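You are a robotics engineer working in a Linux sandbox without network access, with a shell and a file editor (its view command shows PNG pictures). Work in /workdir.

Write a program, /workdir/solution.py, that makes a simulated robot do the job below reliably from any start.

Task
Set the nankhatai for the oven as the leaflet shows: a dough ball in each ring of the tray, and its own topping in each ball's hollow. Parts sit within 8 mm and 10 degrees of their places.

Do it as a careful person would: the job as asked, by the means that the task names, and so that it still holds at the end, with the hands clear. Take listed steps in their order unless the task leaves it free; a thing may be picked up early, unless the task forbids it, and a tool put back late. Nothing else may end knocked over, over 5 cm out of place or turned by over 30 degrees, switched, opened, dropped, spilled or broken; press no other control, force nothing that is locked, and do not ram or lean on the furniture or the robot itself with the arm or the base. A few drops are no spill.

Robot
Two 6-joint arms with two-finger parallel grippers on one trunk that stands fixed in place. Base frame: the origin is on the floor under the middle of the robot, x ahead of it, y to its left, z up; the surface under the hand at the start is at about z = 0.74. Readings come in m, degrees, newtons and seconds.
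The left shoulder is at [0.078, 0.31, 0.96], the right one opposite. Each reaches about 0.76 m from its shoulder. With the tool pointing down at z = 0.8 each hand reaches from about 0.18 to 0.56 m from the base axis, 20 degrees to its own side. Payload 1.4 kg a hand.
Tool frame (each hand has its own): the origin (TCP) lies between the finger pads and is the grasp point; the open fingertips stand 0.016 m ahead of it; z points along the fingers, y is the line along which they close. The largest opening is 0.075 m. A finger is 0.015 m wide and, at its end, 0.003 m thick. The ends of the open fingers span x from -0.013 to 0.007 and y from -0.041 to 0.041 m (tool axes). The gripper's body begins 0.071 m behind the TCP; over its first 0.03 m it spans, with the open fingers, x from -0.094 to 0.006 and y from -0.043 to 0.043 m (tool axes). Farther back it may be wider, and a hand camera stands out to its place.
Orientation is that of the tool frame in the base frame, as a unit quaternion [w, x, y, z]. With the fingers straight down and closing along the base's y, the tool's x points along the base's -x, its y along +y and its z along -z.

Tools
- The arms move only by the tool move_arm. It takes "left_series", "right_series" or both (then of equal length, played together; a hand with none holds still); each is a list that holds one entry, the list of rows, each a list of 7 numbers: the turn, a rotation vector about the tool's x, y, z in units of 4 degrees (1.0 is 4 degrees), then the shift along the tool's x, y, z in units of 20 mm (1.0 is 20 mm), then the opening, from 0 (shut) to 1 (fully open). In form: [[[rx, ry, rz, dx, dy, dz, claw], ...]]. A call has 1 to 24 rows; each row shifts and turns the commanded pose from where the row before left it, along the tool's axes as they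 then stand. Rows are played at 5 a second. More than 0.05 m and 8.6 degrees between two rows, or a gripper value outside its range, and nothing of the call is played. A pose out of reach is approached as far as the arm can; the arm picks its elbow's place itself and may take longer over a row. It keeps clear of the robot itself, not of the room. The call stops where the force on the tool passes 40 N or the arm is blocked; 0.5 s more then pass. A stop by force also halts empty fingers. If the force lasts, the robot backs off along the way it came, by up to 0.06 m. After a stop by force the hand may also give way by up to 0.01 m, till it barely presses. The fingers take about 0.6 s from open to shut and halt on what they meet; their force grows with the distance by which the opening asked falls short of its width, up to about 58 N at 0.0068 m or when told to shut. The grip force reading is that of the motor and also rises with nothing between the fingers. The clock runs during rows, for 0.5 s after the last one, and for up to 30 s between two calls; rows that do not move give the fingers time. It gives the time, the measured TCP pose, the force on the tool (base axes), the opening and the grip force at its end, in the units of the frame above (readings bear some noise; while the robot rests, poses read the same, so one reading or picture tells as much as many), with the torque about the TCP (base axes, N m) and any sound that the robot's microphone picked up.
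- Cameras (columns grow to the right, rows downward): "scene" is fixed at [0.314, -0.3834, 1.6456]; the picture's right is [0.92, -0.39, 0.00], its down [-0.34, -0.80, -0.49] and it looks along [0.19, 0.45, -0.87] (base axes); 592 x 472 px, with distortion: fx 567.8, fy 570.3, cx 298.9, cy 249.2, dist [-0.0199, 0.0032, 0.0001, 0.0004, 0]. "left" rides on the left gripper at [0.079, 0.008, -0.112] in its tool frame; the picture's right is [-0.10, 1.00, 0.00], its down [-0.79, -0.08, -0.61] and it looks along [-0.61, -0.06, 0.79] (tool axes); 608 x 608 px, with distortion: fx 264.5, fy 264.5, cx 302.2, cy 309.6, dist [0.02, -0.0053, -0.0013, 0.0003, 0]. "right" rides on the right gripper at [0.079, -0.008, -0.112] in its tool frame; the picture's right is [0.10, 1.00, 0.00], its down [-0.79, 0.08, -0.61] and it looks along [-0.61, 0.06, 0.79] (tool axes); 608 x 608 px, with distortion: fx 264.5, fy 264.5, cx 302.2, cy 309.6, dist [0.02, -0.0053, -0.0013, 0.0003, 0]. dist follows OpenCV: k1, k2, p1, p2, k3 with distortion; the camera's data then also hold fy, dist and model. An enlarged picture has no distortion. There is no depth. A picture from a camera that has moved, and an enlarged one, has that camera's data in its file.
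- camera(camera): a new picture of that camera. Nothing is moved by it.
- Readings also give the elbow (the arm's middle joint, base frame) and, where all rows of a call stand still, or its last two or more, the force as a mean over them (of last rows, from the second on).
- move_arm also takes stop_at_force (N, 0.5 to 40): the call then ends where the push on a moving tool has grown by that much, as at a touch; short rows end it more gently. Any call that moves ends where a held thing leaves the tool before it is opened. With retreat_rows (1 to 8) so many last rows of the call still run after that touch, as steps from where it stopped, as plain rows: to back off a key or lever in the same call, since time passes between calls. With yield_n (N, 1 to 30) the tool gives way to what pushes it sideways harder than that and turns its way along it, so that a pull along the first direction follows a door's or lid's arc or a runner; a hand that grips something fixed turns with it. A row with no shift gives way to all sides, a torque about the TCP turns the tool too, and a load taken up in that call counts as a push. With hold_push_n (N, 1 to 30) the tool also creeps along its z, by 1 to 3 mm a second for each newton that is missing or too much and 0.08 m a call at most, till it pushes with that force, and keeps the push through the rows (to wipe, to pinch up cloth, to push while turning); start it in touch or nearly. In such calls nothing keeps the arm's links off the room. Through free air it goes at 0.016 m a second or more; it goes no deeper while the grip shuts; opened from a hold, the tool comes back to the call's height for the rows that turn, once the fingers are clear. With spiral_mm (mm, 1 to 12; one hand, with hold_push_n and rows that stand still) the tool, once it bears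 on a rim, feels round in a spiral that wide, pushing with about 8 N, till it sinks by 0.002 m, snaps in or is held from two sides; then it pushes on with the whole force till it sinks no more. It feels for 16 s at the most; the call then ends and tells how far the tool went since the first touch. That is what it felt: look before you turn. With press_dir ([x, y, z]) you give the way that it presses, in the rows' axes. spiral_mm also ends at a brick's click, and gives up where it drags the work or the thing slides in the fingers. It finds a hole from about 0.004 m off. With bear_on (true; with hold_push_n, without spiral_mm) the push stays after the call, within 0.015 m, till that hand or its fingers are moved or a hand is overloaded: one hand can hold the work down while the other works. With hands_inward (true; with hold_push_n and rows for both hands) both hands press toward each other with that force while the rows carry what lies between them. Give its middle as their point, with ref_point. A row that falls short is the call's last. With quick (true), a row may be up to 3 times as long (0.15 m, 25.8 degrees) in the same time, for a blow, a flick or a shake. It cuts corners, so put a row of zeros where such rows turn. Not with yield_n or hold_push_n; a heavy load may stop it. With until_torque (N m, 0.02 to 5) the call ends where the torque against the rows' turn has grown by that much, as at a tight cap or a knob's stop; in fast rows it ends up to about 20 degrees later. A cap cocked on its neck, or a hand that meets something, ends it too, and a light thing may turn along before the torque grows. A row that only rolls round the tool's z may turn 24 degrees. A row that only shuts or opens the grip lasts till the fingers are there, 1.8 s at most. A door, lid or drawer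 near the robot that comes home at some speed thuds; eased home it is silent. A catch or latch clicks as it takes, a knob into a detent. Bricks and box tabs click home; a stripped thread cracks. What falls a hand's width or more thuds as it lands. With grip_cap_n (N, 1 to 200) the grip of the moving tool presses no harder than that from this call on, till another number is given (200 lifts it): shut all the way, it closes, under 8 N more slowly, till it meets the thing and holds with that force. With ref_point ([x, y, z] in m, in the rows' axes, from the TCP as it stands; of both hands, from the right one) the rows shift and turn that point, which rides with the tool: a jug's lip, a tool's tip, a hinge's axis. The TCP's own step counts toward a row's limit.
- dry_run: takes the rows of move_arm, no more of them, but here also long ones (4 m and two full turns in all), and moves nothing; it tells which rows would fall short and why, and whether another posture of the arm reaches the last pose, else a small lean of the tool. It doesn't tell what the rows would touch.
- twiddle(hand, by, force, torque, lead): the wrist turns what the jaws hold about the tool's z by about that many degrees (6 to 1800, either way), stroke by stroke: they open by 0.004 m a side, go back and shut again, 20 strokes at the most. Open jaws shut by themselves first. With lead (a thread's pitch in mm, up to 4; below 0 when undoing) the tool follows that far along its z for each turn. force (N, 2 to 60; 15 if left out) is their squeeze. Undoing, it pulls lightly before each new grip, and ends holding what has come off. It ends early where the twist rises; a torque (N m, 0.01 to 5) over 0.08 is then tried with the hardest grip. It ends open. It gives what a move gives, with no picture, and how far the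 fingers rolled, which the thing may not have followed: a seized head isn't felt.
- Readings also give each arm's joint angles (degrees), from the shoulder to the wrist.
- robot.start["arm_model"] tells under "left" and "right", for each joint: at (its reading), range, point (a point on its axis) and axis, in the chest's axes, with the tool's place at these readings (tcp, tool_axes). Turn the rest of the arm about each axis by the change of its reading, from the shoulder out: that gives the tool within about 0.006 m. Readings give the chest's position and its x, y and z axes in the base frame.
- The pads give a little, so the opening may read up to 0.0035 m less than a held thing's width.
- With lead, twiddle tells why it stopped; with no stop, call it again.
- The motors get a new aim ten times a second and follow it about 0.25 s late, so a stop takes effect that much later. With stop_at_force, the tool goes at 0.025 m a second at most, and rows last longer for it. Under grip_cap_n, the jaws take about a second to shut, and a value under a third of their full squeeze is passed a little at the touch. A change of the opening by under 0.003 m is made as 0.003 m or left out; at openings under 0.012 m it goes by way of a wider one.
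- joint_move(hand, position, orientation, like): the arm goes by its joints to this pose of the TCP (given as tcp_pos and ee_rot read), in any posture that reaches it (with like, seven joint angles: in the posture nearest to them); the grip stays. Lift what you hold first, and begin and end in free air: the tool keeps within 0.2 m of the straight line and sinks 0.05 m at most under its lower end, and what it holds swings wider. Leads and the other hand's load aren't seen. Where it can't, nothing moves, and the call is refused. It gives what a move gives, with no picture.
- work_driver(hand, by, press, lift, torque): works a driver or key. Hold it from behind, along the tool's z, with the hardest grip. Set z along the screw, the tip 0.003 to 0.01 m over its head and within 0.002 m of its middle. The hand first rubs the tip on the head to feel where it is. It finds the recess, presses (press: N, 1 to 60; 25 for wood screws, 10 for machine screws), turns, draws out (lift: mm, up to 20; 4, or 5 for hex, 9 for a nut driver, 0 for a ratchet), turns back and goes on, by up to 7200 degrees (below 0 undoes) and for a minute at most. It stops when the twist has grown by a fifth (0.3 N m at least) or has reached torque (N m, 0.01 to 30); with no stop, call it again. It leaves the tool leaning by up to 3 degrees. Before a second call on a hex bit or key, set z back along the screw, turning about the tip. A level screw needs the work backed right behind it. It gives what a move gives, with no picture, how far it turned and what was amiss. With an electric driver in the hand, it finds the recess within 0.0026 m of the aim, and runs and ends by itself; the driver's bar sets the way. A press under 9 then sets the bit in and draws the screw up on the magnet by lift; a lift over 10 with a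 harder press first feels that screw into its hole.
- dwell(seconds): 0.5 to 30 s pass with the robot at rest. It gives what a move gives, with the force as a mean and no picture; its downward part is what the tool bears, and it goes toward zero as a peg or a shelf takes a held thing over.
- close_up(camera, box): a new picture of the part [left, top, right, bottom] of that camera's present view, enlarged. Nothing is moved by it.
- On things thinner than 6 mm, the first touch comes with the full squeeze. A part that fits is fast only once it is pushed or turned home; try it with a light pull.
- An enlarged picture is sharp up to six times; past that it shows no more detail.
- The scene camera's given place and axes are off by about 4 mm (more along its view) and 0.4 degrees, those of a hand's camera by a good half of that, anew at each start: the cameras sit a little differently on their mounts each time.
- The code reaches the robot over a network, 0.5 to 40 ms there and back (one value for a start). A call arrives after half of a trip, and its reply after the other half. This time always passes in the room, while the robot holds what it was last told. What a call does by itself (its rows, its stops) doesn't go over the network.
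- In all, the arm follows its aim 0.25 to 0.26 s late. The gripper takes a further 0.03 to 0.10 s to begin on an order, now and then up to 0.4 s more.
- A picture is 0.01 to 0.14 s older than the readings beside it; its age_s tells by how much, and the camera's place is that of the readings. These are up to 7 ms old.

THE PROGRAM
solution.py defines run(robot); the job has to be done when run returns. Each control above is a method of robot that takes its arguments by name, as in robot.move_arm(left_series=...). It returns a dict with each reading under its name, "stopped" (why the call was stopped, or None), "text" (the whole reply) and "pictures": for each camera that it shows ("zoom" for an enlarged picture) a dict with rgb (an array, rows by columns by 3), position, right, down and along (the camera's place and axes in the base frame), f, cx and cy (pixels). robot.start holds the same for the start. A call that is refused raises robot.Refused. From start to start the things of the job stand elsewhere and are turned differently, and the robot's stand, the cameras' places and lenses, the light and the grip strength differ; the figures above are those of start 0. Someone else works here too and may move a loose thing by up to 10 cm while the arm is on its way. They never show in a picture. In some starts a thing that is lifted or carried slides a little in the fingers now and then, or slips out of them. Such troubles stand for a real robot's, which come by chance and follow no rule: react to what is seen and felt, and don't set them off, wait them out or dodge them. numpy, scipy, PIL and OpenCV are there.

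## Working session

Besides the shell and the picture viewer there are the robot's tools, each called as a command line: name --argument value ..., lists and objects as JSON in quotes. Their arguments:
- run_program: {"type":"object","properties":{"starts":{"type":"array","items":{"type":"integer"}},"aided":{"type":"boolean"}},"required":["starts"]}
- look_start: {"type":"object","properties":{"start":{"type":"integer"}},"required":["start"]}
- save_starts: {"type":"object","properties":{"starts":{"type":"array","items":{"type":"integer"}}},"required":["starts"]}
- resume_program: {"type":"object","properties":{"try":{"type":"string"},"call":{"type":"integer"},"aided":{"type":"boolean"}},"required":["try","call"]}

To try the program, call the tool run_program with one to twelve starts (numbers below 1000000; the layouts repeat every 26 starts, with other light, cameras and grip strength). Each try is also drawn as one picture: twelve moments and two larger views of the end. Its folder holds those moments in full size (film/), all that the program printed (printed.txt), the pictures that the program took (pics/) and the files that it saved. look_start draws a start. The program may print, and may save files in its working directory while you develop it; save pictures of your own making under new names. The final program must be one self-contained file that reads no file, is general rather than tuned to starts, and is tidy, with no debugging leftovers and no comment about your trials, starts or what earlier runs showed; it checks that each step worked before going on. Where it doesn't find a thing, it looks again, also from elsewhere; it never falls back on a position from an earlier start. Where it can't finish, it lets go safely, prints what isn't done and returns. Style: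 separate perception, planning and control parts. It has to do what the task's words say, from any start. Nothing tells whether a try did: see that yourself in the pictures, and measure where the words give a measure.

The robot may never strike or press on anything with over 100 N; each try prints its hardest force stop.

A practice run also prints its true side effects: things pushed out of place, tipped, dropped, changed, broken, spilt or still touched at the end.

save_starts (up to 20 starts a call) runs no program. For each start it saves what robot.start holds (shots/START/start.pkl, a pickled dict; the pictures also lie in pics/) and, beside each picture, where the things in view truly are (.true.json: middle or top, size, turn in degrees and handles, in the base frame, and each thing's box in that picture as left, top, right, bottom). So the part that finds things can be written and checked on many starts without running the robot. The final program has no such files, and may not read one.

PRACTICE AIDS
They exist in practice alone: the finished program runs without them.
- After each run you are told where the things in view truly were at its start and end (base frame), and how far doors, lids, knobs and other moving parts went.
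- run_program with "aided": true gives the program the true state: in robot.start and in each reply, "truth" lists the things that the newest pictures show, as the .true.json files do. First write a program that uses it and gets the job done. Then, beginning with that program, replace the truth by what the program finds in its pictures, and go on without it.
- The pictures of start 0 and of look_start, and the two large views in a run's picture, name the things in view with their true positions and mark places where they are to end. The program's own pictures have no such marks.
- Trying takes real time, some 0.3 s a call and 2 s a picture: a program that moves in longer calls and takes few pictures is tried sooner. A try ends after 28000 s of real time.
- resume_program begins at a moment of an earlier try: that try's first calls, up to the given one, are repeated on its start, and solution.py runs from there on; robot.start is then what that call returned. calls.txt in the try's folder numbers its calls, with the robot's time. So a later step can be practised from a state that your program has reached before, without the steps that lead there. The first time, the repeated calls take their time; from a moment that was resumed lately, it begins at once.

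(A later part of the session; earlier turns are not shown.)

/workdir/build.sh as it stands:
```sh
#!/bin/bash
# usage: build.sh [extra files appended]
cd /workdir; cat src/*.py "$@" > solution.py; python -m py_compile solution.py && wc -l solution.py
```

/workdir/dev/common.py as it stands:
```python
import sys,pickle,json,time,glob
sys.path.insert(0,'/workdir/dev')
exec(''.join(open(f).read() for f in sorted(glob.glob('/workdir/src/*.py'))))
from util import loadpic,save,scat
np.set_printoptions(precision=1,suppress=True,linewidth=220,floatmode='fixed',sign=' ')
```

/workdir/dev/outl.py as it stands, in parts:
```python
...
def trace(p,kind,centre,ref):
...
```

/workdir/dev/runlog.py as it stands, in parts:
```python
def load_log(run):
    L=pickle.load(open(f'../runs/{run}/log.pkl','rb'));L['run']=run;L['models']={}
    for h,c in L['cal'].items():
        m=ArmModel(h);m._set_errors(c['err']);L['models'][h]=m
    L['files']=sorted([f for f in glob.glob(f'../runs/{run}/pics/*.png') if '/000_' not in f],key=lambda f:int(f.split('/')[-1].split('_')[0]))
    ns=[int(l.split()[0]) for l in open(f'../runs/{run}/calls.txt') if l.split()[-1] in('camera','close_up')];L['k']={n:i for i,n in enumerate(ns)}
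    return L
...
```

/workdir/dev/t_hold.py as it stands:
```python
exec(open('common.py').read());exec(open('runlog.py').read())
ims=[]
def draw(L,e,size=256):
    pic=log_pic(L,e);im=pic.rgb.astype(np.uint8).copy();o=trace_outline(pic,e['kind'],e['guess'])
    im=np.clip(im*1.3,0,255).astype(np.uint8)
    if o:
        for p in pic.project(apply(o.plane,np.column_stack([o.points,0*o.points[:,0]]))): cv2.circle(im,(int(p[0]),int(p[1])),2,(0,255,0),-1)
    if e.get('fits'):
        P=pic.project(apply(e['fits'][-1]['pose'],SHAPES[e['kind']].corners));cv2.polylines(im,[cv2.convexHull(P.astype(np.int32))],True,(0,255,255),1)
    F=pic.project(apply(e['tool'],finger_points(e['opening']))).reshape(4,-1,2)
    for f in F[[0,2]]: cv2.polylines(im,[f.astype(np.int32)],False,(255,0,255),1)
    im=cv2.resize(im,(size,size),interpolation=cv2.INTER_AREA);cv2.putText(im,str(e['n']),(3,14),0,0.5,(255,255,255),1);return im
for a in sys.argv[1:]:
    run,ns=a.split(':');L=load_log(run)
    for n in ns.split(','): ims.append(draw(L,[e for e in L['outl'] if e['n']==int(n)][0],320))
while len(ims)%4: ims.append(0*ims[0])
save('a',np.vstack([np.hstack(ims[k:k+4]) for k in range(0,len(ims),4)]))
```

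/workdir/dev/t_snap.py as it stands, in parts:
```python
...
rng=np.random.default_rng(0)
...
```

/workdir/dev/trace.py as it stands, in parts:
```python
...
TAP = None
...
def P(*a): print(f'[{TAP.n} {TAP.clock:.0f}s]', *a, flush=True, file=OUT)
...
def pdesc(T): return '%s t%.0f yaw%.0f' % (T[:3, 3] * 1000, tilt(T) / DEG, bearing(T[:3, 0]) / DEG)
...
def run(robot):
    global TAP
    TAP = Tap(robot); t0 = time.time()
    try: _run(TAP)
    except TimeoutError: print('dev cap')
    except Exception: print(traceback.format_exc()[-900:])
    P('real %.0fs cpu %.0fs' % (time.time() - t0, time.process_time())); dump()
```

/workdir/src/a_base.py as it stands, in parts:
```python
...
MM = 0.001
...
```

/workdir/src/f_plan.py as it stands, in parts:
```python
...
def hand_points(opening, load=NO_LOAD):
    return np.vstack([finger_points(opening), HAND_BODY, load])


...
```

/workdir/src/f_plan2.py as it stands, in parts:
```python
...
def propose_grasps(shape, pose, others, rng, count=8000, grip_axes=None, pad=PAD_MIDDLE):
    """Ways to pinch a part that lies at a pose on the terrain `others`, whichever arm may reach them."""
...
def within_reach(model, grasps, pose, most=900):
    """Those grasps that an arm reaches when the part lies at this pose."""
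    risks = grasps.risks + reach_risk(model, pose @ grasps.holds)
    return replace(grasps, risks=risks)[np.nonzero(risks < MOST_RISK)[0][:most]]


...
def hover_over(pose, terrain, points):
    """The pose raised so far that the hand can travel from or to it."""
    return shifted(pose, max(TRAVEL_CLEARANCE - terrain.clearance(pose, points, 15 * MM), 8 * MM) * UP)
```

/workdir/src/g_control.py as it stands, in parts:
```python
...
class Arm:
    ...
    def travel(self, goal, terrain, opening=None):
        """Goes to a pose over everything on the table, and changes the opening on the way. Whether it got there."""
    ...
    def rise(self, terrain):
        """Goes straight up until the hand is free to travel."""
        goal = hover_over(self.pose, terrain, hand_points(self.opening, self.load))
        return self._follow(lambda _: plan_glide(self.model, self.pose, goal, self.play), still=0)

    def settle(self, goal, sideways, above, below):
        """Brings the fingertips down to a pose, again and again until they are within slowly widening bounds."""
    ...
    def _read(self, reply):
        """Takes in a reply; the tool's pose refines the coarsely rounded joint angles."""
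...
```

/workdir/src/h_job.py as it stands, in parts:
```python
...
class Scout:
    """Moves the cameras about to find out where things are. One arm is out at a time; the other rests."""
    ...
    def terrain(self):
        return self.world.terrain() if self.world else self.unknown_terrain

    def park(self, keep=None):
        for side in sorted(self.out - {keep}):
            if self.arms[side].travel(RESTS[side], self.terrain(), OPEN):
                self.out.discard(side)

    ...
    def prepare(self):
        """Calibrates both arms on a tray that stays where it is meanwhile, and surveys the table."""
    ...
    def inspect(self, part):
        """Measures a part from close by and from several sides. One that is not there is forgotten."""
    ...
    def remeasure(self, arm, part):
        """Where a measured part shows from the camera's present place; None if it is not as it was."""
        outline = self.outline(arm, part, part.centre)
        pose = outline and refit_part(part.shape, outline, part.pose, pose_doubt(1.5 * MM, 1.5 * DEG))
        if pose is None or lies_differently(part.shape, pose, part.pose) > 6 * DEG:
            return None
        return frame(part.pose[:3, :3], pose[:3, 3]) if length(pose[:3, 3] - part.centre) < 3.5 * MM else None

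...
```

```bash
cd /workdir/dev; python - <<'E'
exec(open('common.py').read());exec(open('runlog.py').read())
L=load_log('032_start143')
print([e['n'] for e in L['outl'] if 920<e['n']<1005]);print({h:c['cast']*100 for h,c in L['cal'].items()})
L=load_log('032_start133');print({h:c['cast']*100 for h,c in L['cal'].items()})
import subprocess
L=load_log('032_start143');ns=[e['n'] for e in L['outl'] if 920<e['n']<1005][:12]
subprocess.run(['python','t_hold.py','032_start143:'+','.join(map(str,ns))])
E
```

```text
[922, 925, 927, 929, 931, 934, 937, 940, 942, 944, 946, 948, 977, 980, 982, 984, 986, 988, 991, 994, 996, 998, 1000, 1002]
{'left': array([ 19.4,  35.0], dtype=float32), 'right': array([ 16.1,  31.5], dtype=float32)}
{'left': array([ 15.6,  26.9], dtype=float32), 'right': array([ 12.9,  27.8], dtype=float32)}
```

View /workdir/viz/a.png

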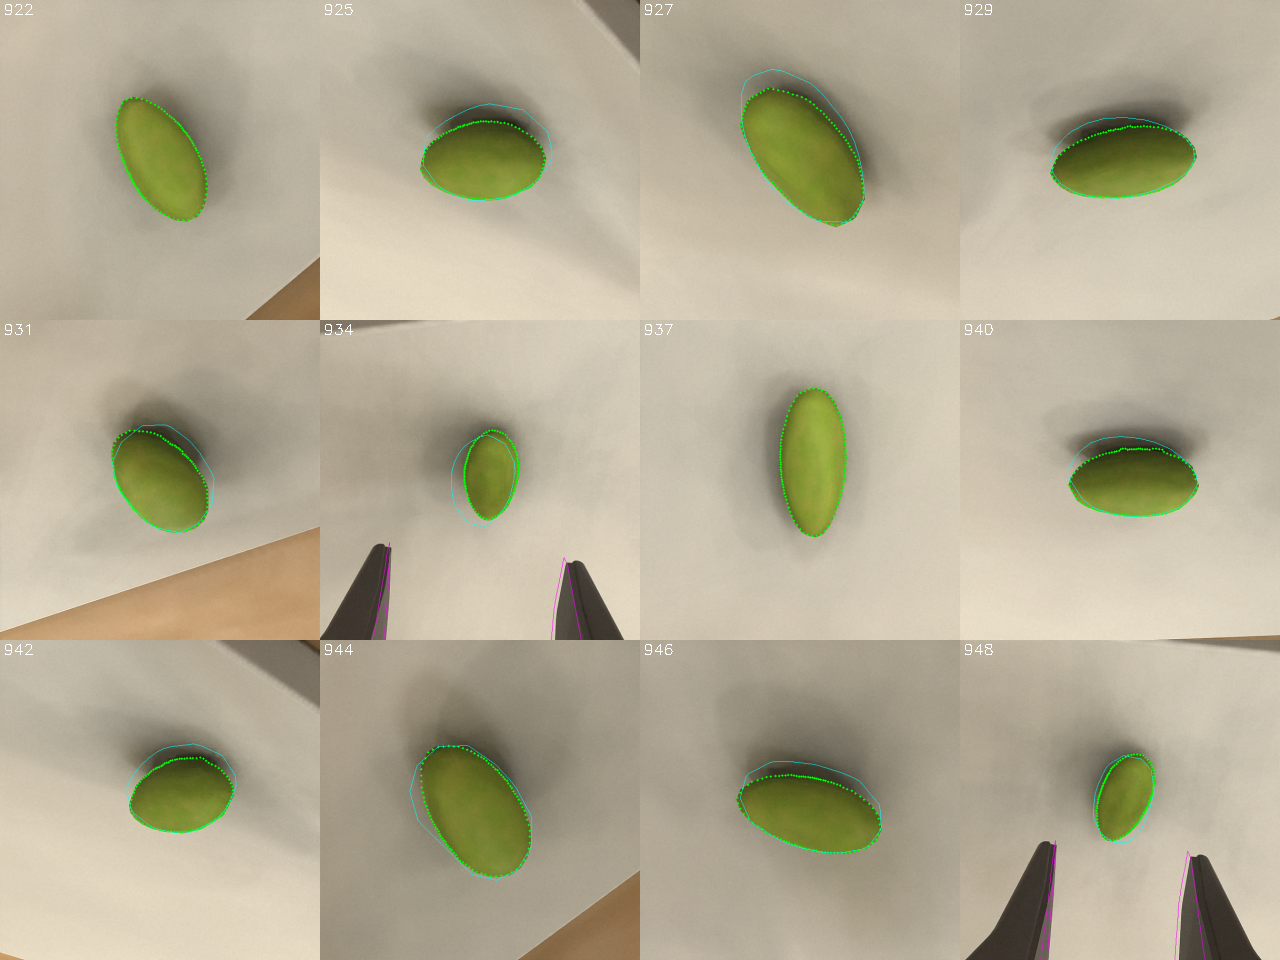

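```bash
cd /workdir && python - <<'E'
import re,glob
tot=0
for f in sorted(glob.glob('runs/0[23]*_start*/trace.txt')):
    if f.split('/')[1]<'024': continue
    L=open(f).read().split('\n')
    for i,l in enumerate(L):
        m=re.search(r'opening ([\d.]+) -> ([\d.]+) calls (\d) ([\d.]+)s grip ([\d.]+)',l)
        h=re.search(r'hold .* w([\d.]+)/([\d.]+)N',l)
        if m and float(m[5])>0.4: tot+=1
        if m and float(m[5])>6.5:
            j=max(k for k in range(i) if 'PLAN' in L[k] or 'FREEING (' in L[k])
            print(f.split('/')[1],re.sub(r'\s+',' ',L[j])[:70]);
            for x in L[j+1:i+3]:
                if 'opening' in x or 'slip' in x or 'hold' in x: print('      ',re.sub(r'\s+',' ',x)[:100])
print(tot)
E
cat dev/t_pinch.py | head -30; cat dev/exp_grip.py | head -60
```

```text
026_start14 [978 2018s] PLAN almond left w8.9 gap9.0 y27 p-5 r-9 r0.14 -> ring Non
       [985 2035s] opening 7.4 -> 8.6 calls 1 0.9s grip 6.9
       [986 2035s] hold [ 0.2 0.4 0.1] [-0.7 -1.0 -0.4] ok w8.6/6.9N t102 | err [-2.8 -0.3 0.7] true t100 d
       [990 2040s] hold [ 0.0 0.0 0.0] [ 0.0 0.0 0.0] BAD,BAD w8.6/6.4N t75 | err [-3.8 -0.9 0.3] true t74 
026_start19 [396 750s] PLAN almond left w8.9 gap9.0 y24 p2 r-10 r0.15 -> ring None
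       [400 762s] opening 7.4 -> 8.0 calls 1 1.1s grip 33.6
       [401 762s] hold [ 0.0 0.2 -0.0] [-1.9 -1.5 -0.3] ok w8.0/33.6N t103 | err [-1.4 1.4 0.7] true t103 d
       [405 767s] hold [ 0.1 0.0 -0.0] [-0.1 -0.1 0.0] ok w8.0/33.8N t102 | err [-0.9 0.8 0.8] true t103 dy
026_start23 [2072 4155s] PLAN almond left w8.9 gap9.0 y-58 p-18 r8 r0.13 -> ring N
       [2080 4172s] opening 7.4 -> 8.5 calls 1 1.0s grip 8.0
       [2081 4172s] hold [-0.0 0.4 -0.1] [-0.7 0.4 0.3] ok w8.5/8.0N t97 | err [-0.3 1.3 1.0] true t101 dya
026_start6 [464 901s] PLAN almond right w13.8 gap9.0 y-89 p-26 r2 r0.40 -> ring N
       [471 917s] opening 12.3 -> 12.9 calls 1 0.9s grip 6.9
       [472 917s] hold [ 0.0 0.0 0.0] [-0.2 1.4 -0.7] ok w12.9/6.9N t1 | err [ 0.7 -0.0 -1.0] true t5 dyaw 
       [476 922s] hold [-0.0 0.0 0.0] [-0.0 0.0 -0.1] ok w12.9/6.1N t10 | err [ 0.2 0.6 -1.0] true t7 dyaw 
026_start8 [471 900s] PLAN almond right w13.8 gap9.0 y72 p40 r-0 r0.34 -> ring No
       [479 917s] opening 12.3 -> 12.8 calls 1 0.9s grip 7.3
       [480 917s] hold [-0.3 0.3 0.4] [ 1.6 1.9 -0.5] ok w12.8/7.3N t2 | err [-0.5 1.0 -0.3] true t2 dyaw -
       [484 922s] hold [-0.0 0.1 0.0] [-0.3 0.1 -0.0] ok w12.8/6.7N t44 | err [-0.2 0.3 -0.8] true t45 dyaw
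031_start111 [878 1666s] PLAN pistachio left w11.4 gap4.5 y22 p29 r-0 r0.26 -> ring
       [883 1676s] opening 10.2 -> 10.9 calls 1 0.7s grip 0.9
       [884 1677s] opening 20.5 -> 21.0 calls 1 1.0s grip 0.1
       [885 1678s] slip stop
       [885 1678s] opening 9.2 -> 9.1 calls 1 1.1s grip 19.9
       [886 1678s] hold [ 0.3 0.4 0.3] [-1.3 -0.2 -0.1] ok w9.1/19.9N t1 | err [-228.1 398.3 -16.9] true t0
031_start116 [358 700s] PLAN almond right w13.8 gap9.0 y92 p-0 r-0 r0.12 -> ring No
       [365 719s] opening 12.4 -> 12.8 calls 1 0.9s grip 12.9
       [366 719s] hold [-0.3 0.2 0.1] [-0.5 0.6 0.1] ok w12.8/12.9N t1 | err [-0.3 -0.0 -0.7] true t2 dyaw 
       [370 723s] hold [ 0.0 0.1 0.0] [-0.0 0.0 -0.1] ok w12.8/12.8N t11 | err [-2.2 0.4 0.1] true t12 dyaw
032_start131 [581 1194s] PLAN almond right w8.9 gap9.0 y-13 p1 r-11 r0.16 -> ring N
       [585 1212s] opening 8.0 -> 9.0 calls 1 5.5s grip 1.1
       [586 1213s] opening 26.9 -> 26.9 calls 1 0.9s grip 0.1
       [587 1214s] opening 7.0 -> 7.8 calls 1 1.1s grip 32.7
       [588 1214s] hold [ 0.0 0.0 0.0] [ 0.0 0.0 0.0] BAD,BAD w7.8/32.7N t101 
       [592 1219s] hold [ 0.1 0.4 0.3] [ 0.0 0.1 -0.0] ok w7.8/32.9N t71 
032_start133 [712 1470s] PLAN pistachio right w11.4 gap3.0 y61 p46 r1 r0.53 -> ring
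       [721 1492s] opening 10.2 -> 10.9 calls 1 1.0s grip 1.0
       [722 1493s] opening 17.4 -> 17.9 calls 1 0.7s grip 0.1
       [723 1494s] slip stop
       [723 1494s] opening 9.2 -> 8.6 calls 1 1.3s grip 18.5
       [724 1494s] hold [ 3.8 8.4 -2.1] [ 2.0 -1.2 0.2] BAD,ok w8.6/18.5N t178 
       [725 1496s] slip stop
032_start133 [1306 2690s] PLAN pistachio left w10.0 gap6.0 y-74 p39 r-1 r0.38 -> ri
       [1317 2718s] opening 9.2 -> 8.0 calls 1 1.2s grip 21.8
       [1318 2718s] hold [ 0.0 0.0 0.0] [ 0.0 0.0 0.0] BAD,BAD w8.0/21.8N t90 
032_start143 [845 1766s] PLAN pistachio right w10.0 gap6.0 y7 p-4 r-4 r0.17 -> ring
       [851 1782s] opening 9.2 -> 8.0 calls 1 2.0s grip 22.0
       [852 1782s] hold [ 0.0 0.0 0.0] [ 0.0 0.0 0.0] BAD,BAD w8.0/22.0N t88 
1281
import sys,re,glob,collections,numpy as np
rows=[]
for f in sum((glob.glob(f'/workdir/runs/{a}*/trace.txt') for a in sys.argv[1:]),[]):
    kind=w=None;held=False;prev=None
    for l in open(f):
        m=re.search(r'PLAN (\w+) \w+ w([\d.]+) gap([\d.]+)',l)
        if m: kind,w,gap=m[1],float(m[2]),float(m[3])
        m=re.search(r"FREEING \('\w+', 'w([\d.]+)",l)
        if m: w2=float(m[1])
        m=re.search(r'\[(\d+) .*opening ([\d.]+) -> ([\d.]+) calls (\d) ([\d.]+)s grip ([\d.]+)',l)
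        if m and kind and 'settle' in prev and float(m[2])<w and w-float(m[2])<4: rows.append((kind if kind in('almond','cherry','pistachio') else 'ball',w,*map(float,m.groups()[1:]),f.split('/')[3],int(m[1])))
        if 'slip stop' not in l: prev=l
g=collections.defaultdict(list)
for r in rows: g[r[0],round(r[1]/1.3)].append(r)
for k in sorted(g):
    R=g[k];print(k[0],'w%.1f'%np.mean([r[1] for r in R]),len(R),'squeeze %.1f'%np.mean([r[1]-r[2] for r in R]))
    if k[0]!='ball': print('   ',' '.join('%.1f/%.1fN%s'%(r[3]-r[1],r[6],'*%.1fs'%r[5] if r[5]>1.15 else '') for r in sorted(R,key=lambda r:r[6])[::max(1,len(R)//18)]),'| long:',[(r[7][4:],r[8],round(r[3]-r[1],1),r[5],r[6]) for r in R if r[5]>1.15 or r[6]>6][:12])
    else: print('    long:',[(r[7][4:],r[8],round(r[3]-r[1],1),r[5],r[6]) for r in R if r[5]>1.15 or r[6]>6][:12])

PLANS = {}
def run(robot):
    global TAP
    TAP = Tap(robot)
    job = Job(TAP); sc = job.scout; sc.prepare(); w = sc.world
    key = int(round(sum(robot.start['left_tcp_pos']) * 1e4))
    todo = KEYS[min(KEYS, key=lambda k: abs(k - key))]
    for kind, lengthwise, squeezes in todo:
        for part in sorted([p for p in w.parts if p.kind == kind], key=lambda p: -p.score):
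            sc.inspect(part)
            if part not in w.parts or tilt(part.pose) > 0.2: continue
            best = None
            for arm in sc.arms.values():
                g = within_reach(arm.model, propose_grasps(part.shape, part.pose, w.terrain(part), sc.rng), part.pose)
                if lengthwise is not None: g = g[(g.widths > 0.016) == lengthwise]
                if len(g) and (best is None or g.risks.min() < best[1].risks): best = arm, g[g.risks.argmin()]
            if best is None: continue
            arm, grasp = sc.arm(best[0].side), best[1]; terrain = w.terrain()
            arm.travel(hover_over(part.pose @ grasp.holds, terrain, hand_points(grasp.openings)), terrain, grasp.openings)
            seen = sc.remeasure(arm, part)
            if seen is None or not arm.settle(seen @ grasp.holds, MM, 0.8 * MM, 1.2 * MM): arm.rise(terrain); continue
            P('EXP', kind, grasp.widths * 1000)
            def go(asked, rows=1):
                c = TAP.clock; arm.claw = float(asked / OPEN); stop = arm._send([arm.aim] * rows)
                return '%.2f/%.1fN/%.1fs%s' % (arm.opening * 1000, arm.grip_force, TAP.clock - c, '!' if stop else '')
            for rep in range(2):
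                for sq in squeezes:
                    for delta in (0.0, 0.2, 0.4, -0.2):
                        r0 = arm.opening; q = r0 + MM * round((grasp.widths - sq * MM - r0) / MM)
                        a = go(q + delta * MM); b = go(q + delta * MM, 3)
                        c = go(arm.opening + MM * round((grasp.widths + 7 * MM - arm.opening) / MM))
                        P('G %s r0 %.2f q %.2f d %.1f' % (kind, r0 * 1000, q * 1000, delta), a, b, 'open', c)
            arm.rise(terrain); break
    print('ok')
KEYS = {16719: [('cocoa', None, (2, 3, 4)), ('cherry', None, (0.6,))],
        17077: [('pistachio', False, (1, 2, 3)), ('cherry', None, (0.6,))],
        16763: [('almond', False, (1, 2)), ('almond', True, (1, 2))],
        17363: [('pistachio', True, (1, 2, 3)), ('rose', None, (3, 5))]}
```

```bash
cd /workdir && grep -l grip_cap_n dev/*.py runs/*/solution.py | tr '\n' ' '; echo; grep -n grip_cap_n dev/*.py | cut -c1-220; ls runs | tr '\n' ' '
```

```text
dev/exp10.py dev/exp7.py dev/exp8.py runs/009_start22/solution.py runs/009_start8/solution.py runs/010_start8/solution.py runs/011_start8/solution.py runs/012_start1/solution.py runs/012_start8/solution.py runs/013_start11/solution.py runs/013_start17/solution.py runs/013_start19/solution.py runs/013_start2/solution.py runs/013_start21/solution.py runs/013_start23/solution.py runs/013_start24/solution.py runs/013_start7/solution.py runs/014_start19/solution.py runs/014_start6/solution.py runs/015_start18/solution.py runs/015_start6/solution.py runs/016_start18/solution.py runs/016_start6/solution.py runs/017_start11/solution.py runs/017_start18/solution.py runs/017_start2/solution.py runs/017_start23/solution.py runs/017_start6/solution.py runs/017_start7/solution.py runs/018_start30/solution.py runs/018_start32/solution.py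 runs/018_start34/solution.py runs/018_start36/solution.py runs/018_start38/solution.py runs/018_start41/solution.py runs/019_start27/solution.py runs/019_start29/solution.py runs/019_start31/solution.py runs/019_start35/solution.py runs/019_start39/solution.py runs/020_start40/solution.py runs/020_start42/solution.py runs/020_start43/solution.py runs/020_start46/solution.py runs/020_start48/solution.py 
dev/exp10.py:46:            LOG['rigid'].append((kind, W, x, call(arm, [row(W - x)], grip_cap_n=200 if k < 14 else 5), rest(arm))); call(arm, [row(W + 9)])
dev/exp7.py:20:                raw(arm, W + 7 * MM, 1, grip_cap_n=cap); out.append(raw(arm, W - d * MM, 1) + ' ' + raw(arm, W - d * MM, 3))
dev/exp8.py:9: 'cap1': lambda a, w0: [call(a, [row(0)], grip_cap_n=1), rest(a)],
dev/exp8.py:10: 'cap2': lambda a, w0: [call(a, [row(0)], grip_cap_n=2), rest(a)],
dev/exp8.py:11: 'pos37': lambda a, w0: [call(a, [row(37)], grip_cap_n=200), rest(a)],
dev/exp8.py:12: 'cap1.5pos36': lambda a, w0: [call(a, [row(36)], grip_cap_n=1.5), rest(a)],
dev/exp8.py:13: 'ramp36.5': lambda a, w0: [call(a, [row(w, 0.002 * (-1) ** i) for i, w in enumerate([*np.linspace(w0, 36.5, 7)[1:], 36.5, 36.5])], grip_cap_n=200), rest(a)],
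002_start1 004_start2 005_start0 006_start1 006_start10 006_start2 007_start1 007_start18 008_start0 008_start2 008_start22 008_start3 009_start22 009_start8 010_start8 011_start8 012_start1 012_start8 013_start11 013_start17 013_start19 013_start2 013_start21 013_start23 013_start24 013_start7 014_start19 014_start6 015_start18 015_start6 016_start18 016_start6 017_start11 017_start18 017_start2 017_start23 017_start6 017_start7 018_start30 018_start32 018_start34 018_start36 018_start38 018_start41 019_start27 019_start29 019_start31 019_start35 019_start39 020_start40 020_start42 020_start43 020_start46 020_start48 021_start1 021_start18 021_start2 021_start6 022_start6 023_start0 023_start1 023_start11 023_start18 023_start2 023_start3 023_start6 023_start7 024_start0 024_start18 024_start2 024_start6 025_start7 026_start1 026_start11 026_start13 026_start14 026_start19 026_start23 026_start3 026_start6 026_start7 026_start8 027_start1 028_start1 029_start1 030_start52 030_start53 030_start55 030_start57 030_start60 030_start61 030_start65 030_start66 030_start69 030_start71 030_start73 030_start75 031_start106 031_start108 031_start110 031_start111 031_start114 031_start115 031_start116 031_start119 031_start120 031_start122 031_start124 031_start126 032_start119 032_start128 032_start129 032_start131 032_start133 032_start135 032_start137 032_start138 032_start139 032_start143 032_start144 032_start147 
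```

```bash
cd /workdir && grep -n -B12 -A8 "grip_cap_n" runs/020_start40/solution.py | cut -c1-170 | head -90; sed -n 1,60p dev/exp10.py | cut -c1-260; ls runs/012_start1 runs/025_start7 runs/022_start6
```

```text
1442-        pixels = self._lens.project(centre + radius * np.vstack([np.eye(3), -np.eye(3)]))
1443-        middle, size = self._lens.project(centre), self._lens.rgb.shape[0]
1444-        half = np.clip(abs(pixels - middle).max(), size / 12, size / 2)
1445-        middle = np.clip(middle, half, size - half)
1446-        box = [int(edge) for edge in np.r_[middle - half, middle + half]]
1447-        return Picture(self.robot.close_up(camera=self.side, box=box)["pictures"]["zoom"], self.camera_pose, self.cast)
1448-
1449-    def set_opening(self, opening):
1450-        """Opens the fingers so far; 0 shuts them gently on what lies between them."""
1451-        self.claw = float(np.clip(opening / OPEN, 0, 1))
1452-        for _ in range(4):
1453-            before = self.opening
1454:            self._send([self.aim] * 2, grip_cap_n=GRIP_FORCE)
1455-            if abs(self.opening - opening) < MM or abs(self.opening - before) < 0.3 * MM:
1456-                break
1457-
1458-    def travel(self, goal, terrain, opening=None):
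1459-        """Goes to a pose over everything on the table, and changes the opening on the way."""
1460-        points = hand_points(self.opening, self.load)
1461-        if opening is not None:
1462-            self.claw = float(min(opening / OPEN, 1))
--
2044-        for k in range(12):
2045-            res = [call(arm, [row(x)]) for x in V[name]] + [rest(arm)]
2046-            call(arm, [row(50)]); rest(arm); out.append((res, width(arm, part)))
2047-        LOG['grips'].append((name, part.kind, part.centre, w0, out)); dump()
2048-        arm.rise(w.terrain())
2049-    for kind in ('almond', 'cherry'):
2050-        part = min([p for p in w.parts if p.kind == kind and p.score > 0.78 and inside_plate(w.tray, TRAY_SIZE, p.centre) < -0.01 and p.centre[0] > 0.35], key=lambda
2051-        g = goto(s, part)
2052-        if not g: continue
2053-        arm, W = g
2054-        for k in range(24):
2055-            x = rng.choice([0.5, 1, 1.5, 2, 3]) if k < 14 else W
2056:            LOG['rigid'].append((kind, W, x, call(arm, [row(W - x)], grip_cap_n=200 if k < 14 else 5), rest(arm))); call(arm, [row(W + 9)])
2057-        arm.rise(w.terrain())
2058-    s.park()
def call(arm, rows, **k):
    c = TAP.clock; r = arm.robot.move_arm(**{arm.side + '_series': [rows]}, **k); arm._read(r); arm.claw = rows[-1][6]
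    if r['stopped']: arm.aim = arm.joints
    return (round(arm.opening * 1000, 1), r[arm.side + '_grip_force'], bool(r['stopped']), round(r['clock'] - c, 1))
def rest(arm, t=0.5):
    r = arm.robot.dwell(seconds=t); arm._read(r); return (round(arm.opening * 1000, 1), r[arm.side + '_grip_force'], bool(r['stopped']), 0)
def row(w, dz=0): return [0, 0, 0, 0, 0, dz, w / 75]
def width(arm, part):
    o = trace_outline(arm.close_up(part.centre, 0.03), part.kind, part.centre)
    if o is None: return 0
    axis = unit((arm.pose[:3, 1] @ o.plane[:3, :3])[:2]); u = np.sort(o.points @ axis)
    return round(1000 * (u[-2] - u[1]), 2)
V = {'A40': [40], 'B39.2': [39.2], 'C43-40': [43.2, 40], 'D42-39.2': [42.4, 39.2], 'F40.6-37.4': [40.6, 37.4], 'G38.4': [38.4], 'H42-38.4': [41.7, 38.4]}
def goto(s, part):
    w = s.world; models = [a.model for a in s.arms.values()]
    if part not in w.parts: return
    s.inspect(part)
    if not part.exact: return
    mv = plan_move(models, w, part, {}, s.rng)
    if mv is None: return
    arm = s.arm(mv.side); g = mv.grasp; T = w.terrain()
    arm.travel(hover_over(part.pose @ g.holds, T, hand_points(g.openings)), T, g.openings)
    seen = s.remeasure(arm, part)
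    if seen is None: return
    arm.settle(seen @ g.holds, 1.2 * MM, 1.2 * MM, 1.2 * MM); return arm, float(g.widths) * 1000
def _run(robot):
    s = Scout(robot); s.prepare(); w = s.world; LOG['grips'] = []; LOG['rigid'] = []
    balls = sorted([p for p in w.parts if p.shape is BALL], key=lambda p: p.centre[0])
    rng = np.random.default_rng(int(robot.start['left_tcp_pos'][0] * 1e5)); names = list(V); rng.shuffle(names)
    for name, part in zip(names, balls):
        g = goto(s, part)
        if not g: continue
        arm = g[0]; out = []; w0 = width(arm, part)
        for k in range(12):
            res = [call(arm, [row(x)]) for x in V[name]] + [rest(arm)]
            call(arm, [row(50)]); rest(arm); out.append((res, width(arm, part)))
        LOG['grips'].append((name, part.kind, part.centre, w0, out)); dump()
        arm.rise(w.terrain())
    for kind in ('almond', 'cherry'):
        part = min([p for p in w.parts if p.kind == kind and p.score > 0.78 and inside_plate(w.tray, TRAY_SIZE, p.centre) < -0.01 and p.centre[0] > 0.35], key=lambda p: p.centre[0])
        g = goto(s, part)
        if not g: continue
        arm, W = g
        for k in range(24):
            x = rng.choice([0.5, 1, 1.5, 2, 3]) if k < 14 else W
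            LOG['rigid'].append((kind, W, x, call(arm, [row(W - x)], grip_cap_n=200 if k < 14 else 5), rest(arm))); call(arm, [row(W + 9)])
        arm.rise(w.terrain())
    s.park()
runs/012_start1:
calls.txt
film
film.png
log.pkl
printed.txt
solution.py

runs/022_start6:
calls.txt
film
film.png
log.pkl
pics
printed.txt
solution.py
trace.txt

runs/025_start7:
pics
```

```bash
cd /workdir && python - <<'E'
import pickle,glob
for r in ('012_start1','012_start8'):
    try: L=pickle.load(open(f'runs/{r}/log.pkl','rb'))
    except Exception as e: print(r,e);continue
    for k in ('almond','cherry'):
        print(r,k,' | '.join('%.1f-%.1f: %.1f/%.1f %.1fs'%(W,x,b[0],b[1],a[3]) for kind,W,x,a,b in L.get('rigid',[]) if kind==k))
E
grep -n "GRIP_FORCE =" runs/020_start40/solution.py; python - <<'E'
import re,glob,collections,numpy as np
for pat in ('01[89]*','020*'):
  g=collections.defaultdict(list)
  for f in glob.glob('/workdir/runs/'+pat+'/trace.txt'):
    kind=None
    for l in open(f):
        m=re.search(r'PLAN (\w+) \w+ w([\d.]+)',l)
        if m: kind,w=m[1],float(m[2])
        m=re.search(r'opening 0.0 -> ([\d.]+) calls (\d) ([\d.]+)s grip ([\d.]+)',l)
        if m and kind in('almond','pistachio','cherry'): g[kind,round(w/1.3)].append((round(float(m[1])-w,1),float(m[4])))
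  for k in sorted(g): print(pat,k[0],k[1]*1.3,' '.join('%.1f/%.1f'%x for x in g[k][:22]))
E
```

```text
1401:GRIP_FORCE = 4.0        # well under what dents the doughTraceback (most recent call last):
  File "<stdin>", line 6, in <module>
AttributeError: 'list' object has no attribute 'get'
```

```bash
cd /workdir && ls runs/018_start30 runs/020_start40 | head -20; grep -h "opening\|grip" runs/020_start40/trace.txt | tail -12 | cut -c1-150; python - <<'E'
import pickle,glob
for r in sorted(glob.glob('runs/*/log.pkl')):
    try: L=pickle.load(open(r,'rb'))
    except Exception as e: continue
    if not isinstance(L,dict) or 'rigid' not in L: continue
    for k in ('almond','cherry'):
        print(r,k,' | '.join('%.1f-%.1f: %.1f/%.1f %.1fs'%(W,x,b[0],b[1],a[3]) for kind,W,x,a,b in L.get('rigid',[]) if kind==k))
E
```

```text
runs/018_start30:
calls.txt
film
film.png
log.pkl
pics
printed.txt
solution.py
trace.txt

runs/020_start40:
calls.txt
film
film.png
log.pkl
pics
printed.txt
solution.py
trace.txt
runs/020_start40/log.pkl almond 13.8-3.0: 12.8/8.4 1.0s | 13.8-1.0: 13.3/3.0 0.9s | 13.8-3.0: 12.8/13.2 0.9s | 13.8-0.5: 12.8/11.0 1.2s | 13.8-1.5: 12.2/48.1 1.7s | 13.8-0.5: 13.6/1.9 0.9s | 13.8-1.5: 13.3/3.7 0.9s | 13.8-1.0: 12.8/12.7 1.2s | 13.8-2.0: 13.0/6.3 1.0s | 13.8-1.5: 13.0/5.8 0.9s | 13.8-2.0: 13.0/5.5 0.9s | 13.8-2.0: 13.0/5.6 0.9s | 13.8-2.0: 13.0/5.6 1.0s | 13.8-1.5: 13.0/5.6 1.0s | 13.8-13.8: 13.0/7.1 2.0s | 13.8-13.8: 13.0/6.6 2.1s | 13.8-13.8: 13.0/6.4 2.1s | 13.8-13.8: 13.0/6.8 2.0s | 13.8-13.8: 13.0/6.7 2.1s | 13.8-13.8: 13.0/6.9 2.1s | 13.8-13.8: 13.0/6.6 2.0s | 13.8-13.8: 13.0/6.7 2.1s | 13.8-13.8: 13.0/6.8 2.1s | 13.8-13.8: 13.0/6.2 2.0s
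runs/020_start40/log.pkl cherry 17.8-2.0: 16.8/4.1 0.9s | 17.8-2.0: 16.5/4.2 0.9s | 17.8-1.0: 17.1/2.4 1.0s | 17.8-3.0: 16.2/6.5 1.0s | 17.8-3.0: 14.8/0.1 1.5s | 17.8-1.5: 15.9/0.1 1.2s | 17.8-2.0: 15.9/0.2 0.9s | 17.8-1.5: 15.9/0.1 0.9s | 17.8-0.5: 16.8/0.1 1.0s | 17.8-1.0: 16.8/0.1 1.0s | 17.8-1.0: 16.8/0.0 1.0s | 17.8-2.0: 15.9/0.1 0.9s | 17.8-2.0: 15.9/0.0 0.9s | 17.8-0.5: 16.8/0.1 1.0s | 17.8-17.8: 8.4/30.6 1.8s | 17.8-17.8: 7.5/33.5 2.4s | 17.8-17.8: 8.4/18.4 2.1s | 17.8-17.8: 8.4/8.6 1.9s | 17.8-17.8: 7.8/31.9 2.0s | 17.8-17.8: 9.0/6.9 1.8s | 17.8-17.8: 9.0/6.2 1.7s | 17.8-17.8: 6.7/49.2 1.9s | 17.8-17.8: 7.8/7.7 1.9s | 17.8-17.8: 8.1/3.9 1.9s
runs/020_start42/log.pkl almond 13.8-1.5: 12.2/45.3 1.7s | 13.8-1.0: 13.0/12.0 1.2s | 13.8-3.0: 13.0/10.6 0.7s | 13.8-3.0: 13.0/10.5 0.9s | 13.8-2.0: 13.0/6.5 0.9s | 13.8-1.5: 13.2/5.4 0.9s | 13.8-2.0: 13.2/5.8 0.9s | 13.8-0.5: 13.4/2.3 0.7s | 13.8-3.0: 12.7/12.8 0.9s | 13.8-0.5: 13.0/10.7 1.1s | 13.8-1.0: 13.4/2.6 0.7s | 13.8-1.5: 13.2/4.2 0.9s | 13.8-1.5: 13.2/4.8 1.0s | 13.8-1.5: 13.2/4.9 0.9s | 13.8-13.8: 13.0/6.2 2.0s | 13.8-13.8: 13.0/6.2 2.0s | 13.8-13.8: 13.0/6.4 2.1s | 13.8-13.8: 13.0/6.1 2.0s | 13.8-13.8: 13.0/6.5 2.1s | 13.8-13.8: 13.0/5.9 1.3s | 13.8-13.8: 13.0/6.0 1.9s | 13.8-13.8: 13.0/6.6 2.1s | 13.8-13.8: 13.0/6.4 2.0s | 13.8-13.8: 13.0/6.7 2.0s
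runs/020_start42/log.pkl cherry 17.8-1.0: 17.0/1.5 0.9s | 17.8-2.0: 15.6/9.6 1.0s | 17.8-1.0: 16.8/1.7 0.9s | 17.8-1.0: 17.0/1.4 0.9s | 17.8-2.0: 15.6/9.2 1.6s | 17.8-0.5: 17.8/0.0 0.9s | 17.8-2.0: 16.3/4.0 0.7s | 17.8-3.0: 15.8/7.9 0.9s | 17.8-1.5: 15.8/8.3 1.1s | 17.8-0.5: 17.8/0.1 0.7s | 17.8-2.0: 16.3/3.5 0.9s | 17.8-1.0: 16.8/2.2 1.0s | 17.8-1.0: 17.0/1.4 1.1s | 17.8-2.0: 16.1/0.1 1.1s | 17.8-17.8: 12.0/3.9 1.7s | 17.8-17.8: 11.8/5.0 1.7s | 17.8-17.8: 11.8/5.1 1.7s | 17.8-17.8: 9.4/28.0 1.5s | 17.8-17.8: 9.6/5.2 2.5s | 17.8-17.8: 7.7/30.3 1.7s | 17.8-17.8: 8.9/5.8 1.9s | 17.8-17.8: 6.7/44.1 1.9s | 17.8-17.8: 8.2/3.5 1.7s | 17.8-17.8: 7.7/7.3 1.9s
runs/020_start43/log.pkl almond 13.8-1.0: 13.3/3.4 0.9s | 13.8-0.5: 13.6/1.2 0.9s | 13.8-3.0: 12.6/21.0 0.9s | 13.8-2.0: 13.0/7.6 0.9s | 13.8-0.5: 13.4/2.4 0.9s | 13.8-1.0: 13.1/4.3 0.7s | 13.8-3.0: 12.8/15.2 1.2s | 13.8-1.0: 12.8/12.2 0.9s | 13.8-0.5: 13.0/10.5 1.1s | 13.8-0.5: 13.4/2.6 1.0s | 13.8-2.0: 13.0/8.9 0.9s | 13.8-0.5: 13.4/2.4 1.0s | 13.8-3.0: 12.6/17.4 0.9s | 13.8-1.5: 12.2/47.2 1.1s | 13.8-13.8: 13.0/6.6 2.0s | 13.8-13.8: 13.0/6.1 2.1s | 13.8-13.8: 13.0/9.8 1.3s | 13.8-13.8: 13.0/6.5 1.9s | 13.8-13.8: 13.0/6.4 2.0s | 13.8-13.8: 13.0/7.2 2.0s | 13.8-13.8: 13.0/6.2 2.1s | 13.8-13.8: 13.0/7.0 2.1s | 13.8-13.8: 13.0/6.2 2.0s | 13.8-13.8: 13.0/6.1 2.0s
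runs/020_start43/log.pkl cherry 18.0-2.0: 16.3/4.7 1.0s | 18.0-3.0: 15.7/10.3 0.7s | 18.0-0.5: 17.8/1.0 5.6s | 18.0-1.0: 17.1/1.8 0.9s | 18.0-1.5: 16.6/3.1 0.7s | 18.0-1.0: 17.0/2.0 0.9s | 18.0-0.5: 17.3/0.6 0.9s | 18.0-3.0: 15.7/10.3 1.1s | 18.0-1.0: 17.0/2.7 0.9s | 18.0-2.0: 15.7/9.4 1.0s | 18.0-3.0: 16.0/6.9 0.9s | 18.0-1.0: 17.3/1.4 0.7s | 18.0-1.0: 17.4/1.4 5.6s | 18.0-1.5: 17.0/2.6 0.9s | 18.0-18.0: 15.8/8.6 1.6s | 18.0-18.0: 16.0/6.4 1.5s | 18.0-18.0: 15.8/8.1 1.5s | 18.0-18.0: 15.8/8.0 1.6s | 18.0-18.0: 16.0/6.5 1.5s | 18.0-18.0: 15.8/8.2 1.5s | 18.0-18.0: 16.0/6.3 1.6s | 18.0-18.0: 15.8/7.5 1.5s | 18.0-18.0: 15.8/8.6 1.6s | 18.0-18.0: 15.8/7.8 1.5s
runs/020_start46/log.pkl almond 13.8-3.0: 12.7/14.4 0.9s | 13.8-2.0: 13.0/10.3 1.4s | 13.8-2.0: 13.0/10.6 1.6s | 13.8-2.0: 13.0/10.1 1.7s | 13.8-2.0: 13.0/9.8 1.6s | 13.8-3.0: 12.7/14.3 0.9s | 13.8-1.0: 13.3/2.6 0.7s | 13.8-0.5: 13.6/1.1 1.6s | 13.8-1.0: 13.3/3.2 0.9s | 13.8-3.0: 12.7/13.6 1.1s | 13.8-3.0: 12.7/14.6 0.9s | 13.8-2.0: 13.0/10.5 1.5s | 13.8-3.0: 12.7/14.7 0.9s | 13.8-2.0: 13.0/10.0 0.7s | 13.8-13.8: 13.0/5.9 2.1s | 13.8-13.8: 13.0/5.8 2.0s | 13.8-13.8: 13.0/5.7 2.0s | 13.8-13.8: 13.0/5.7 2.0s | 13.8-13.8: 13.0/8.5 1.3s | 13.8-13.8: 13.0/6.3 1.4s | 13.8-13.8: 13.0/5.1 1.3s | 13.8-13.8: 13.0/5.5 2.0s | 13.8-13.8: 13.0/7.3 1.3s | 13.8-13.8: 13.0/5.5 1.4s
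runs/020_start46/log.pkl cherry 18.0-0.5: 17.7/0.0 0.9s | 18.0-3.0: 16.1/7.4 0.9s | 18.0-2.0: 16.1/0.1 1.0s | 18.0-0.5: 17.0/0.1 1.0s | 18.0-2.0: 16.1/0.0 0.9s | 18.0-2.0: 16.1/0.1 0.7s | 18.0-0.5: 17.0/0.0 0.9s | 18.0-0.5: 17.0/0.0 1.0s | 18.0-0.5: 17.0/0.1 0.9s | 18.0-2.0: 16.1/0.1 0.7s | 18.0-0.5: 17.0/0.2 0.9s | 18.0-1.0: 17.0/0.0 0.9s | 18.0-1.0: 17.0/0.2 0.9s | 18.0-1.0: 17.0/0.1 0.7s | 18.0-18.0: 12.1/6.3 1.7s | 18.0-18.0: 11.8/5.9 1.8s | 18.0-18.0: 11.8/5.3 1.7s | 18.0-18.0: 11.8/5.3 1.7s | 18.0-18.0: 11.8/5.1 1.7s | 18.0-18.0: 12.1/4.7 1.7s | 18.0-18.0: 11.8/5.5 1.7s | 18.0-18.0: 11.5/6.5 1.6s | 18.0-18.0: 11.5/5.9 1.7s | 18.0-18.0: 10.9/6.9 2.3s
runs/020_start48/log.pkl almond 23.4-2.0: 22.4/7.3 0.9s | 23.4-2.0: 22.2/4.5 0.9s | 23.4-2.0: 22.5/6.9 1.0s | 23.4-2.0: 22.6/6.0 0.9s | 23.4-3.0: 22.4/10.7 0.9s | 23.4-2.0: 22.4/5.5 1.0s | 23.4-0.5: 22.4/10.1 1.1s | 23.4-3.0: 20.4/0.0 1.0s | 23.4-1.5: 22.4/0.1 0.9s | 23.4-0.5: 23.3/0.1 0.9s | 23.4-2.0: 21.5/0.1 1.0s | 23.4-3.0: 20.7/1.6 0.9s | 23.4-1.5: 21.6/0.1 0.9s | 23.4-1.5: 21.6/0.1 1.0s | 23.4-23.4: 11.8/5.8 2.1s | 23.4-23.4: 11.7/6.9 2.7s | 23.4-23.4: 11.7/6.6 2.7s | 23.4-23.4: 11.7/7.8 2.7s | 23.4-23.4: 12.2/2.7 2.1s | 23.4-23.4: 12.0/8.9 2.2s | 23.4-23.4: 11.8/6.4 2.5s | 23.4-23.4: 11.8/7.4 2.7s | 23.4-23.4: 12.3/3.6 1.9s | 23.4-23.4: 12.2/5.9 2.1s
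runs/020_start48/log.pkl cherry 17.8-3.0: 15.2/0.1 1.0s | 17.8-1.5: 16.3/0.1 0.7s | 17.8-1.5: 16.3/0.0 1.0s | 17.8-0.5: 17.2/0.1 1.0s | 17.8-2.0: 16.3/0.2 0.9s | 17.8-0.5: 17.2/0.1 1.0s | 17.8-1.5: 16.3/0.1 1.0s | 17.8-1.5: 16.3/0.1 0.9s | 17.8-0.5: 17.2/0.1 1.0s | 17.8-2.0: 16.3/0.1 0.9s | 17.8-1.5: 16.3/0.0 1.0s | 17.8-0.5: 17.2/0.0 0.9s | 17.8-0.5: 17.2/0.1 1.1s | 17.8-1.0: 17.2/0.1 1.0s | 17.8-17.8: 0.0/6.7 2.1s | 17.8-17.8: 0.0/0.1 1.9s | 17.8-17.8: 0.0/10.2 2.2s | 17.8-17.8: 0.0/0.0 1.9s | 17.8-17.8: 0.0/10.1 2.2s | 17.8-17.8: 0.0/10.4 2.1s | 17.8-17.8: 0.0/10.9 2.2s | 17.8-17.8: 0.0/10.3 2.2s | 17.8-17.8: 0.0/10.7 2.1s | 17.8-17.8: 0.0/10.6 2.2s
```

```bash
cd /workdir && grep -A9 "PLAN pistachio" runs/019_start27/trace.txt | head -24 | cut -c1-170; python - <<'E'
import re,glob,collections,numpy as np
g=collections.defaultdict(list)
for f in sorted(glob.glob('/workdir/runs/01[3-9]*/trace.txt')):
    kind=None
    for l in open(f):
        m=re.search(r'PLAN (\w+) \w+ w([\d.]+)',l)
        if m: kind,w,first=m[1],float(m[2]),True
        m=re.search(r'(?:opening|grip|shut).*?-> ([\d.]+) .*grip ([\d.]+)',l)
        if m and kind in('almond','pistachio') and first and float(m[1])<w+1: g[kind,round(w/1.3)].append((round(float(m[1])-w,1),float(m[2])));first=False
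for k in sorted(g): print(k[0],'%.1f'%(k[1]*1.3),len(g[k]),' '.join('%.1f/%.1f'%x for x in sorted(g[k],key=lambda x:x[1])[::-1][:12]),'... median',np.median(g[k],0))
E
```

```text
(no output)
```

```bash
cd /workdir && head -30 runs/019_start27/trace.txt | cut -c1-170; ls runs/019*/trace.txt runs/017*/trace.txt;  grep -c . runs/019*/trace.txt
```

```text
[3 5s] tray [ 539.0   80.0  744.0] t0 yaw-91
[24 49s] calibrated left [ 9.7  9.5  1.8  2.2  1.0  0.8  0.7  0.9  0.6  0.8] cast [ 11.6  28.1]
[46 101s] calibrated right [ 18.5   2.4   1.0   2.2   1.2   0.8   0.9   0.2   0.4   0.6] cast [ 13.4  27.3]
[48 106s] tray [ 539.0   80.0  744.0] t0 yaw-91
[70 146s] survey False [[191.0, 192.0], [230.0, 204.0]] rose(550,455)0.93 rose(469,278)0.92 card(546,381)0.92 card(617,304)0.92 coco(624,452)0.92 rose(634,387)0.92 coco(5
[166 261s] inspect cocoa [ 447.7  397.3  756.5] t0 yaw1 73 | err [-1.3 -0.5  0.5] true t0 dyaw 0 
[166 261s] PLAN cocoa left w41.4 gap9.0 y-66 p-0 r0 r0.04 -> ring None [ 280.0  390.0  748.5] t0 yaw165 y98 p-0 r0 drop 0.8 risk 0.30 1.4s
[168 268s]   remeasure cocoa [ 0.7 -0.2 -0.9] 99 | err [-0.6 -0.7 -0.4] true t0 dyaw 0
[171 274s]   settle True calls 3 miss [ 0.7  0.2  0.1] rot [ 0.0 -0.1 -0.2] elbow 103 F [0.1, -0.1, 0.0]
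[312 420s] inspect rose [ 471.0  279.0  756.5] t0 yaw0 87 | err [-0.8  0.3  0.5] true t0 dyaw 0 
[312 420s] PLAN rose left w41.4 gap9.0 y-52 p2 r0 r0.04 -> ring None [ 280.0  330.0  748.5] t0 yaw105 y52 p2 r0 drop 0.8 risk 0.30 1.4s
[314 425s]   remeasure rose [ 0.8 -0.5 -0.2] 99 | err [-0.0 -0.2  0.3] true t0 dyaw 0
[316 429s]   settle True calls 2 miss [ 1.4 -0.3  0.7] rot [-0.3 -0.3  0.2] elbow 95 F [-4.6, 1.1, 0.9]
[328 442s] STOPPED stopped in row 1 (left hand): the held thing left the tool; the commanded pose is now the 
[334 448s] STOPPED stopped in row 1 (left hand): the held thing left the tool; the commanded pose is now the 
[343 456s] STOPPED stopped in row 1 (left hand): the held thing left the tool; the commanded pose is now the 
[351 464s] STOPPED stopped in row 1 (left hand): the held thing left the tool; the commanded pose is now the 
[361 473s] STOPPED stopped in row 1 (left hand): the held thing left the tool; the commanded pose is now the 
[408 523s] STOPPED stopped in row 1 (left hand): the held thing left the tool; the commanded pose is now the 
[456 576s] inspect cardamom [ 478.6  459.7  756.5] t0 yaw1 76 | err [-1.0  0.2  0.5] true t0 dyaw 0 
[456 576s] PLAN cardamom left w41.4 gap9.0 y113 p-1 r-0 r0.05 -> ring None [ 280.0  360.0  748.5] t0 yaw-30 y82 p-1 r-0 drop 0.8 risk 0.30 1.4s
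[458 581s]   remeasure cardamom [-0.7  0.5 -0.3] 99 | err [-1.7  0.7  0.2] true t0 dyaw 0
[459 584s]   settle True calls 1 miss [-0.5  0.7  0.1] rot [ 0.5  0.1  0.1] elbow 89 F [-3.0, -1.5, 1.1]
[502 628s] STOPPED stopped in row 1 (left hand): the held thing left the tool; the commanded pose is now the 
[601 729s] inspect cocoa [ 546.3  309.8  756.5] t0 yaw8 74 | err [ 95.1 -88.1   0.5] true t0 dyaw 0 
[601 729s] PLAN cocoa left w41.4 gap9.0 y-104 p-7 r-0 r0.07 -> ring None [ 310.0  360.0  748.5] t0 yaw-135 y113 p-7 r-0 drop 0.8 risk 0.33 1.2s
[603 736s]   remeasure cocoa [ 0.7 -2.2 -1.1] 99 | err [ 95.9 -90.2  -0.6] true t0 dyaw 0
[604 738s]   settle True calls 1 miss [-0.7  0.2  0.1] rot [-0.1 -0.1 -0.2] elbow 82 F [-3.8, 0.6, 1.0]
[606 740s] STOPPED stopped in row 1 (left hand): the held thing left the tool; the commanded pose is now the 
[609 743s] STOPPED stopped in row 1 (left hand): the held thing left the tool; the commanded pose is now the 
runs/019_start27/trace.txt
runs/019_start29/trace.txt
runs/019_start31/trace.txt
runs/019_start35/trace.txt
runs/019_start39/trace.txt
runs/019_start27/trace.txt:39
runs/019_start29/trace.txt:45
runs/019_start31/trace.txt:31
runs/019_start35/trace.txt:46
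runs/019_start39/trace.txt:32ls: cannot access 'runs/017*/trace.txt': No such file or directory
```

```bash
cd /workdir && cat > dev/exp_cap.py <<'E'

def call(arm, w, **k):
    c = TAP.clock; r = arm.robot.move_arm(**{arm.side + '_series': [[[0, 0, 0, 0, 0, 0, float(w / 75)]]]}, **k); arm._read(r); arm.claw = w / 75
    if r['stopped']: arm.aim, arm.adrift = arm.joints, True
    return '%.1f/%.1fN/%.1fs%s' % (arm.opening * 1000, arm.grip_force, TAP.clock - c, '!' if r['stopped'] else '')
def _run(robot):
    sc = Scout(robot); sc.prepare(); w = sc.world; rng = np.random.default_rng(1); n = 0
    for kind in ('pistachio', 'almond'):
        for part in sorted([p for p in w.parts if p.kind == kind and p.score > 0.8], key=lambda p: -p.score)[:3 if kind == 'pistachio' else 1]:
            sc.inspect(part)
            if part not in w.parts: continue
            best = None; n += 1; lengthwise = n == 3
            for arm in sc.arms.values():
                g = within_reach(arm.model, propose_grasps(part.shape, part.pose, w.terrain(part), sc.rng), part.pose)
                if len(g): g = g[(g.widths > 0.016) == lengthwise]
                if len(g) and (best is None or g.risks.min() < best[1].risks): best = arm, g[g.risks.argmin()]
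            if best is None: continue
            arm, grasp = sc.arm(best[0].side), best[1]; terrain = w.terrain()
            arm.travel(hover_over(part.pose @ grasp.holds, terrain, hand_points(grasp.openings)), terrain, grasp.openings)
            seen = sc.remeasure(arm, part)
            if seen is None or not arm.settle(seen @ grasp.holds, MM, 0.8 * MM, 1.2 * MM): arm.rise(terrain); continue
            W = float(grasp.widths * 1000); P('EXP', kind, '%.1f' % W, pdesc(part.pose), 'risk %.2f' % grasp.risks)
            def trial(width, cap):
                a = call(arm, width, grip_cap_n=cap); call(arm, W + rng.uniform(7, 16)); return a
            for cap in (2, 3, 4):
                P('G shut cap', cap, *[trial(0, cap) for _ in range(5)])
            for cap in (3, 4):
                xs = np.round(rng.uniform(0.3, 3, 14), 1); P('G pos cap', cap, *['%.1f:' % x + trial(W - x, cap) for x in np.sort(xs)], 'check', trial(0, 3))
            if kind == 'pistachio':
                for cap in (6, 8, 10, 13, 16, 20): P('G dent cap', cap, trial(0, cap), 'check', trial(0, 3), trial(0, 3))
            call(arm, W + 12, grip_cap_n=200)
            arm.rise(terrain)
    sc.park()
E
./build.sh dev/trace.py dev/exp_cap.py
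```

```text
2414 solution.py
```

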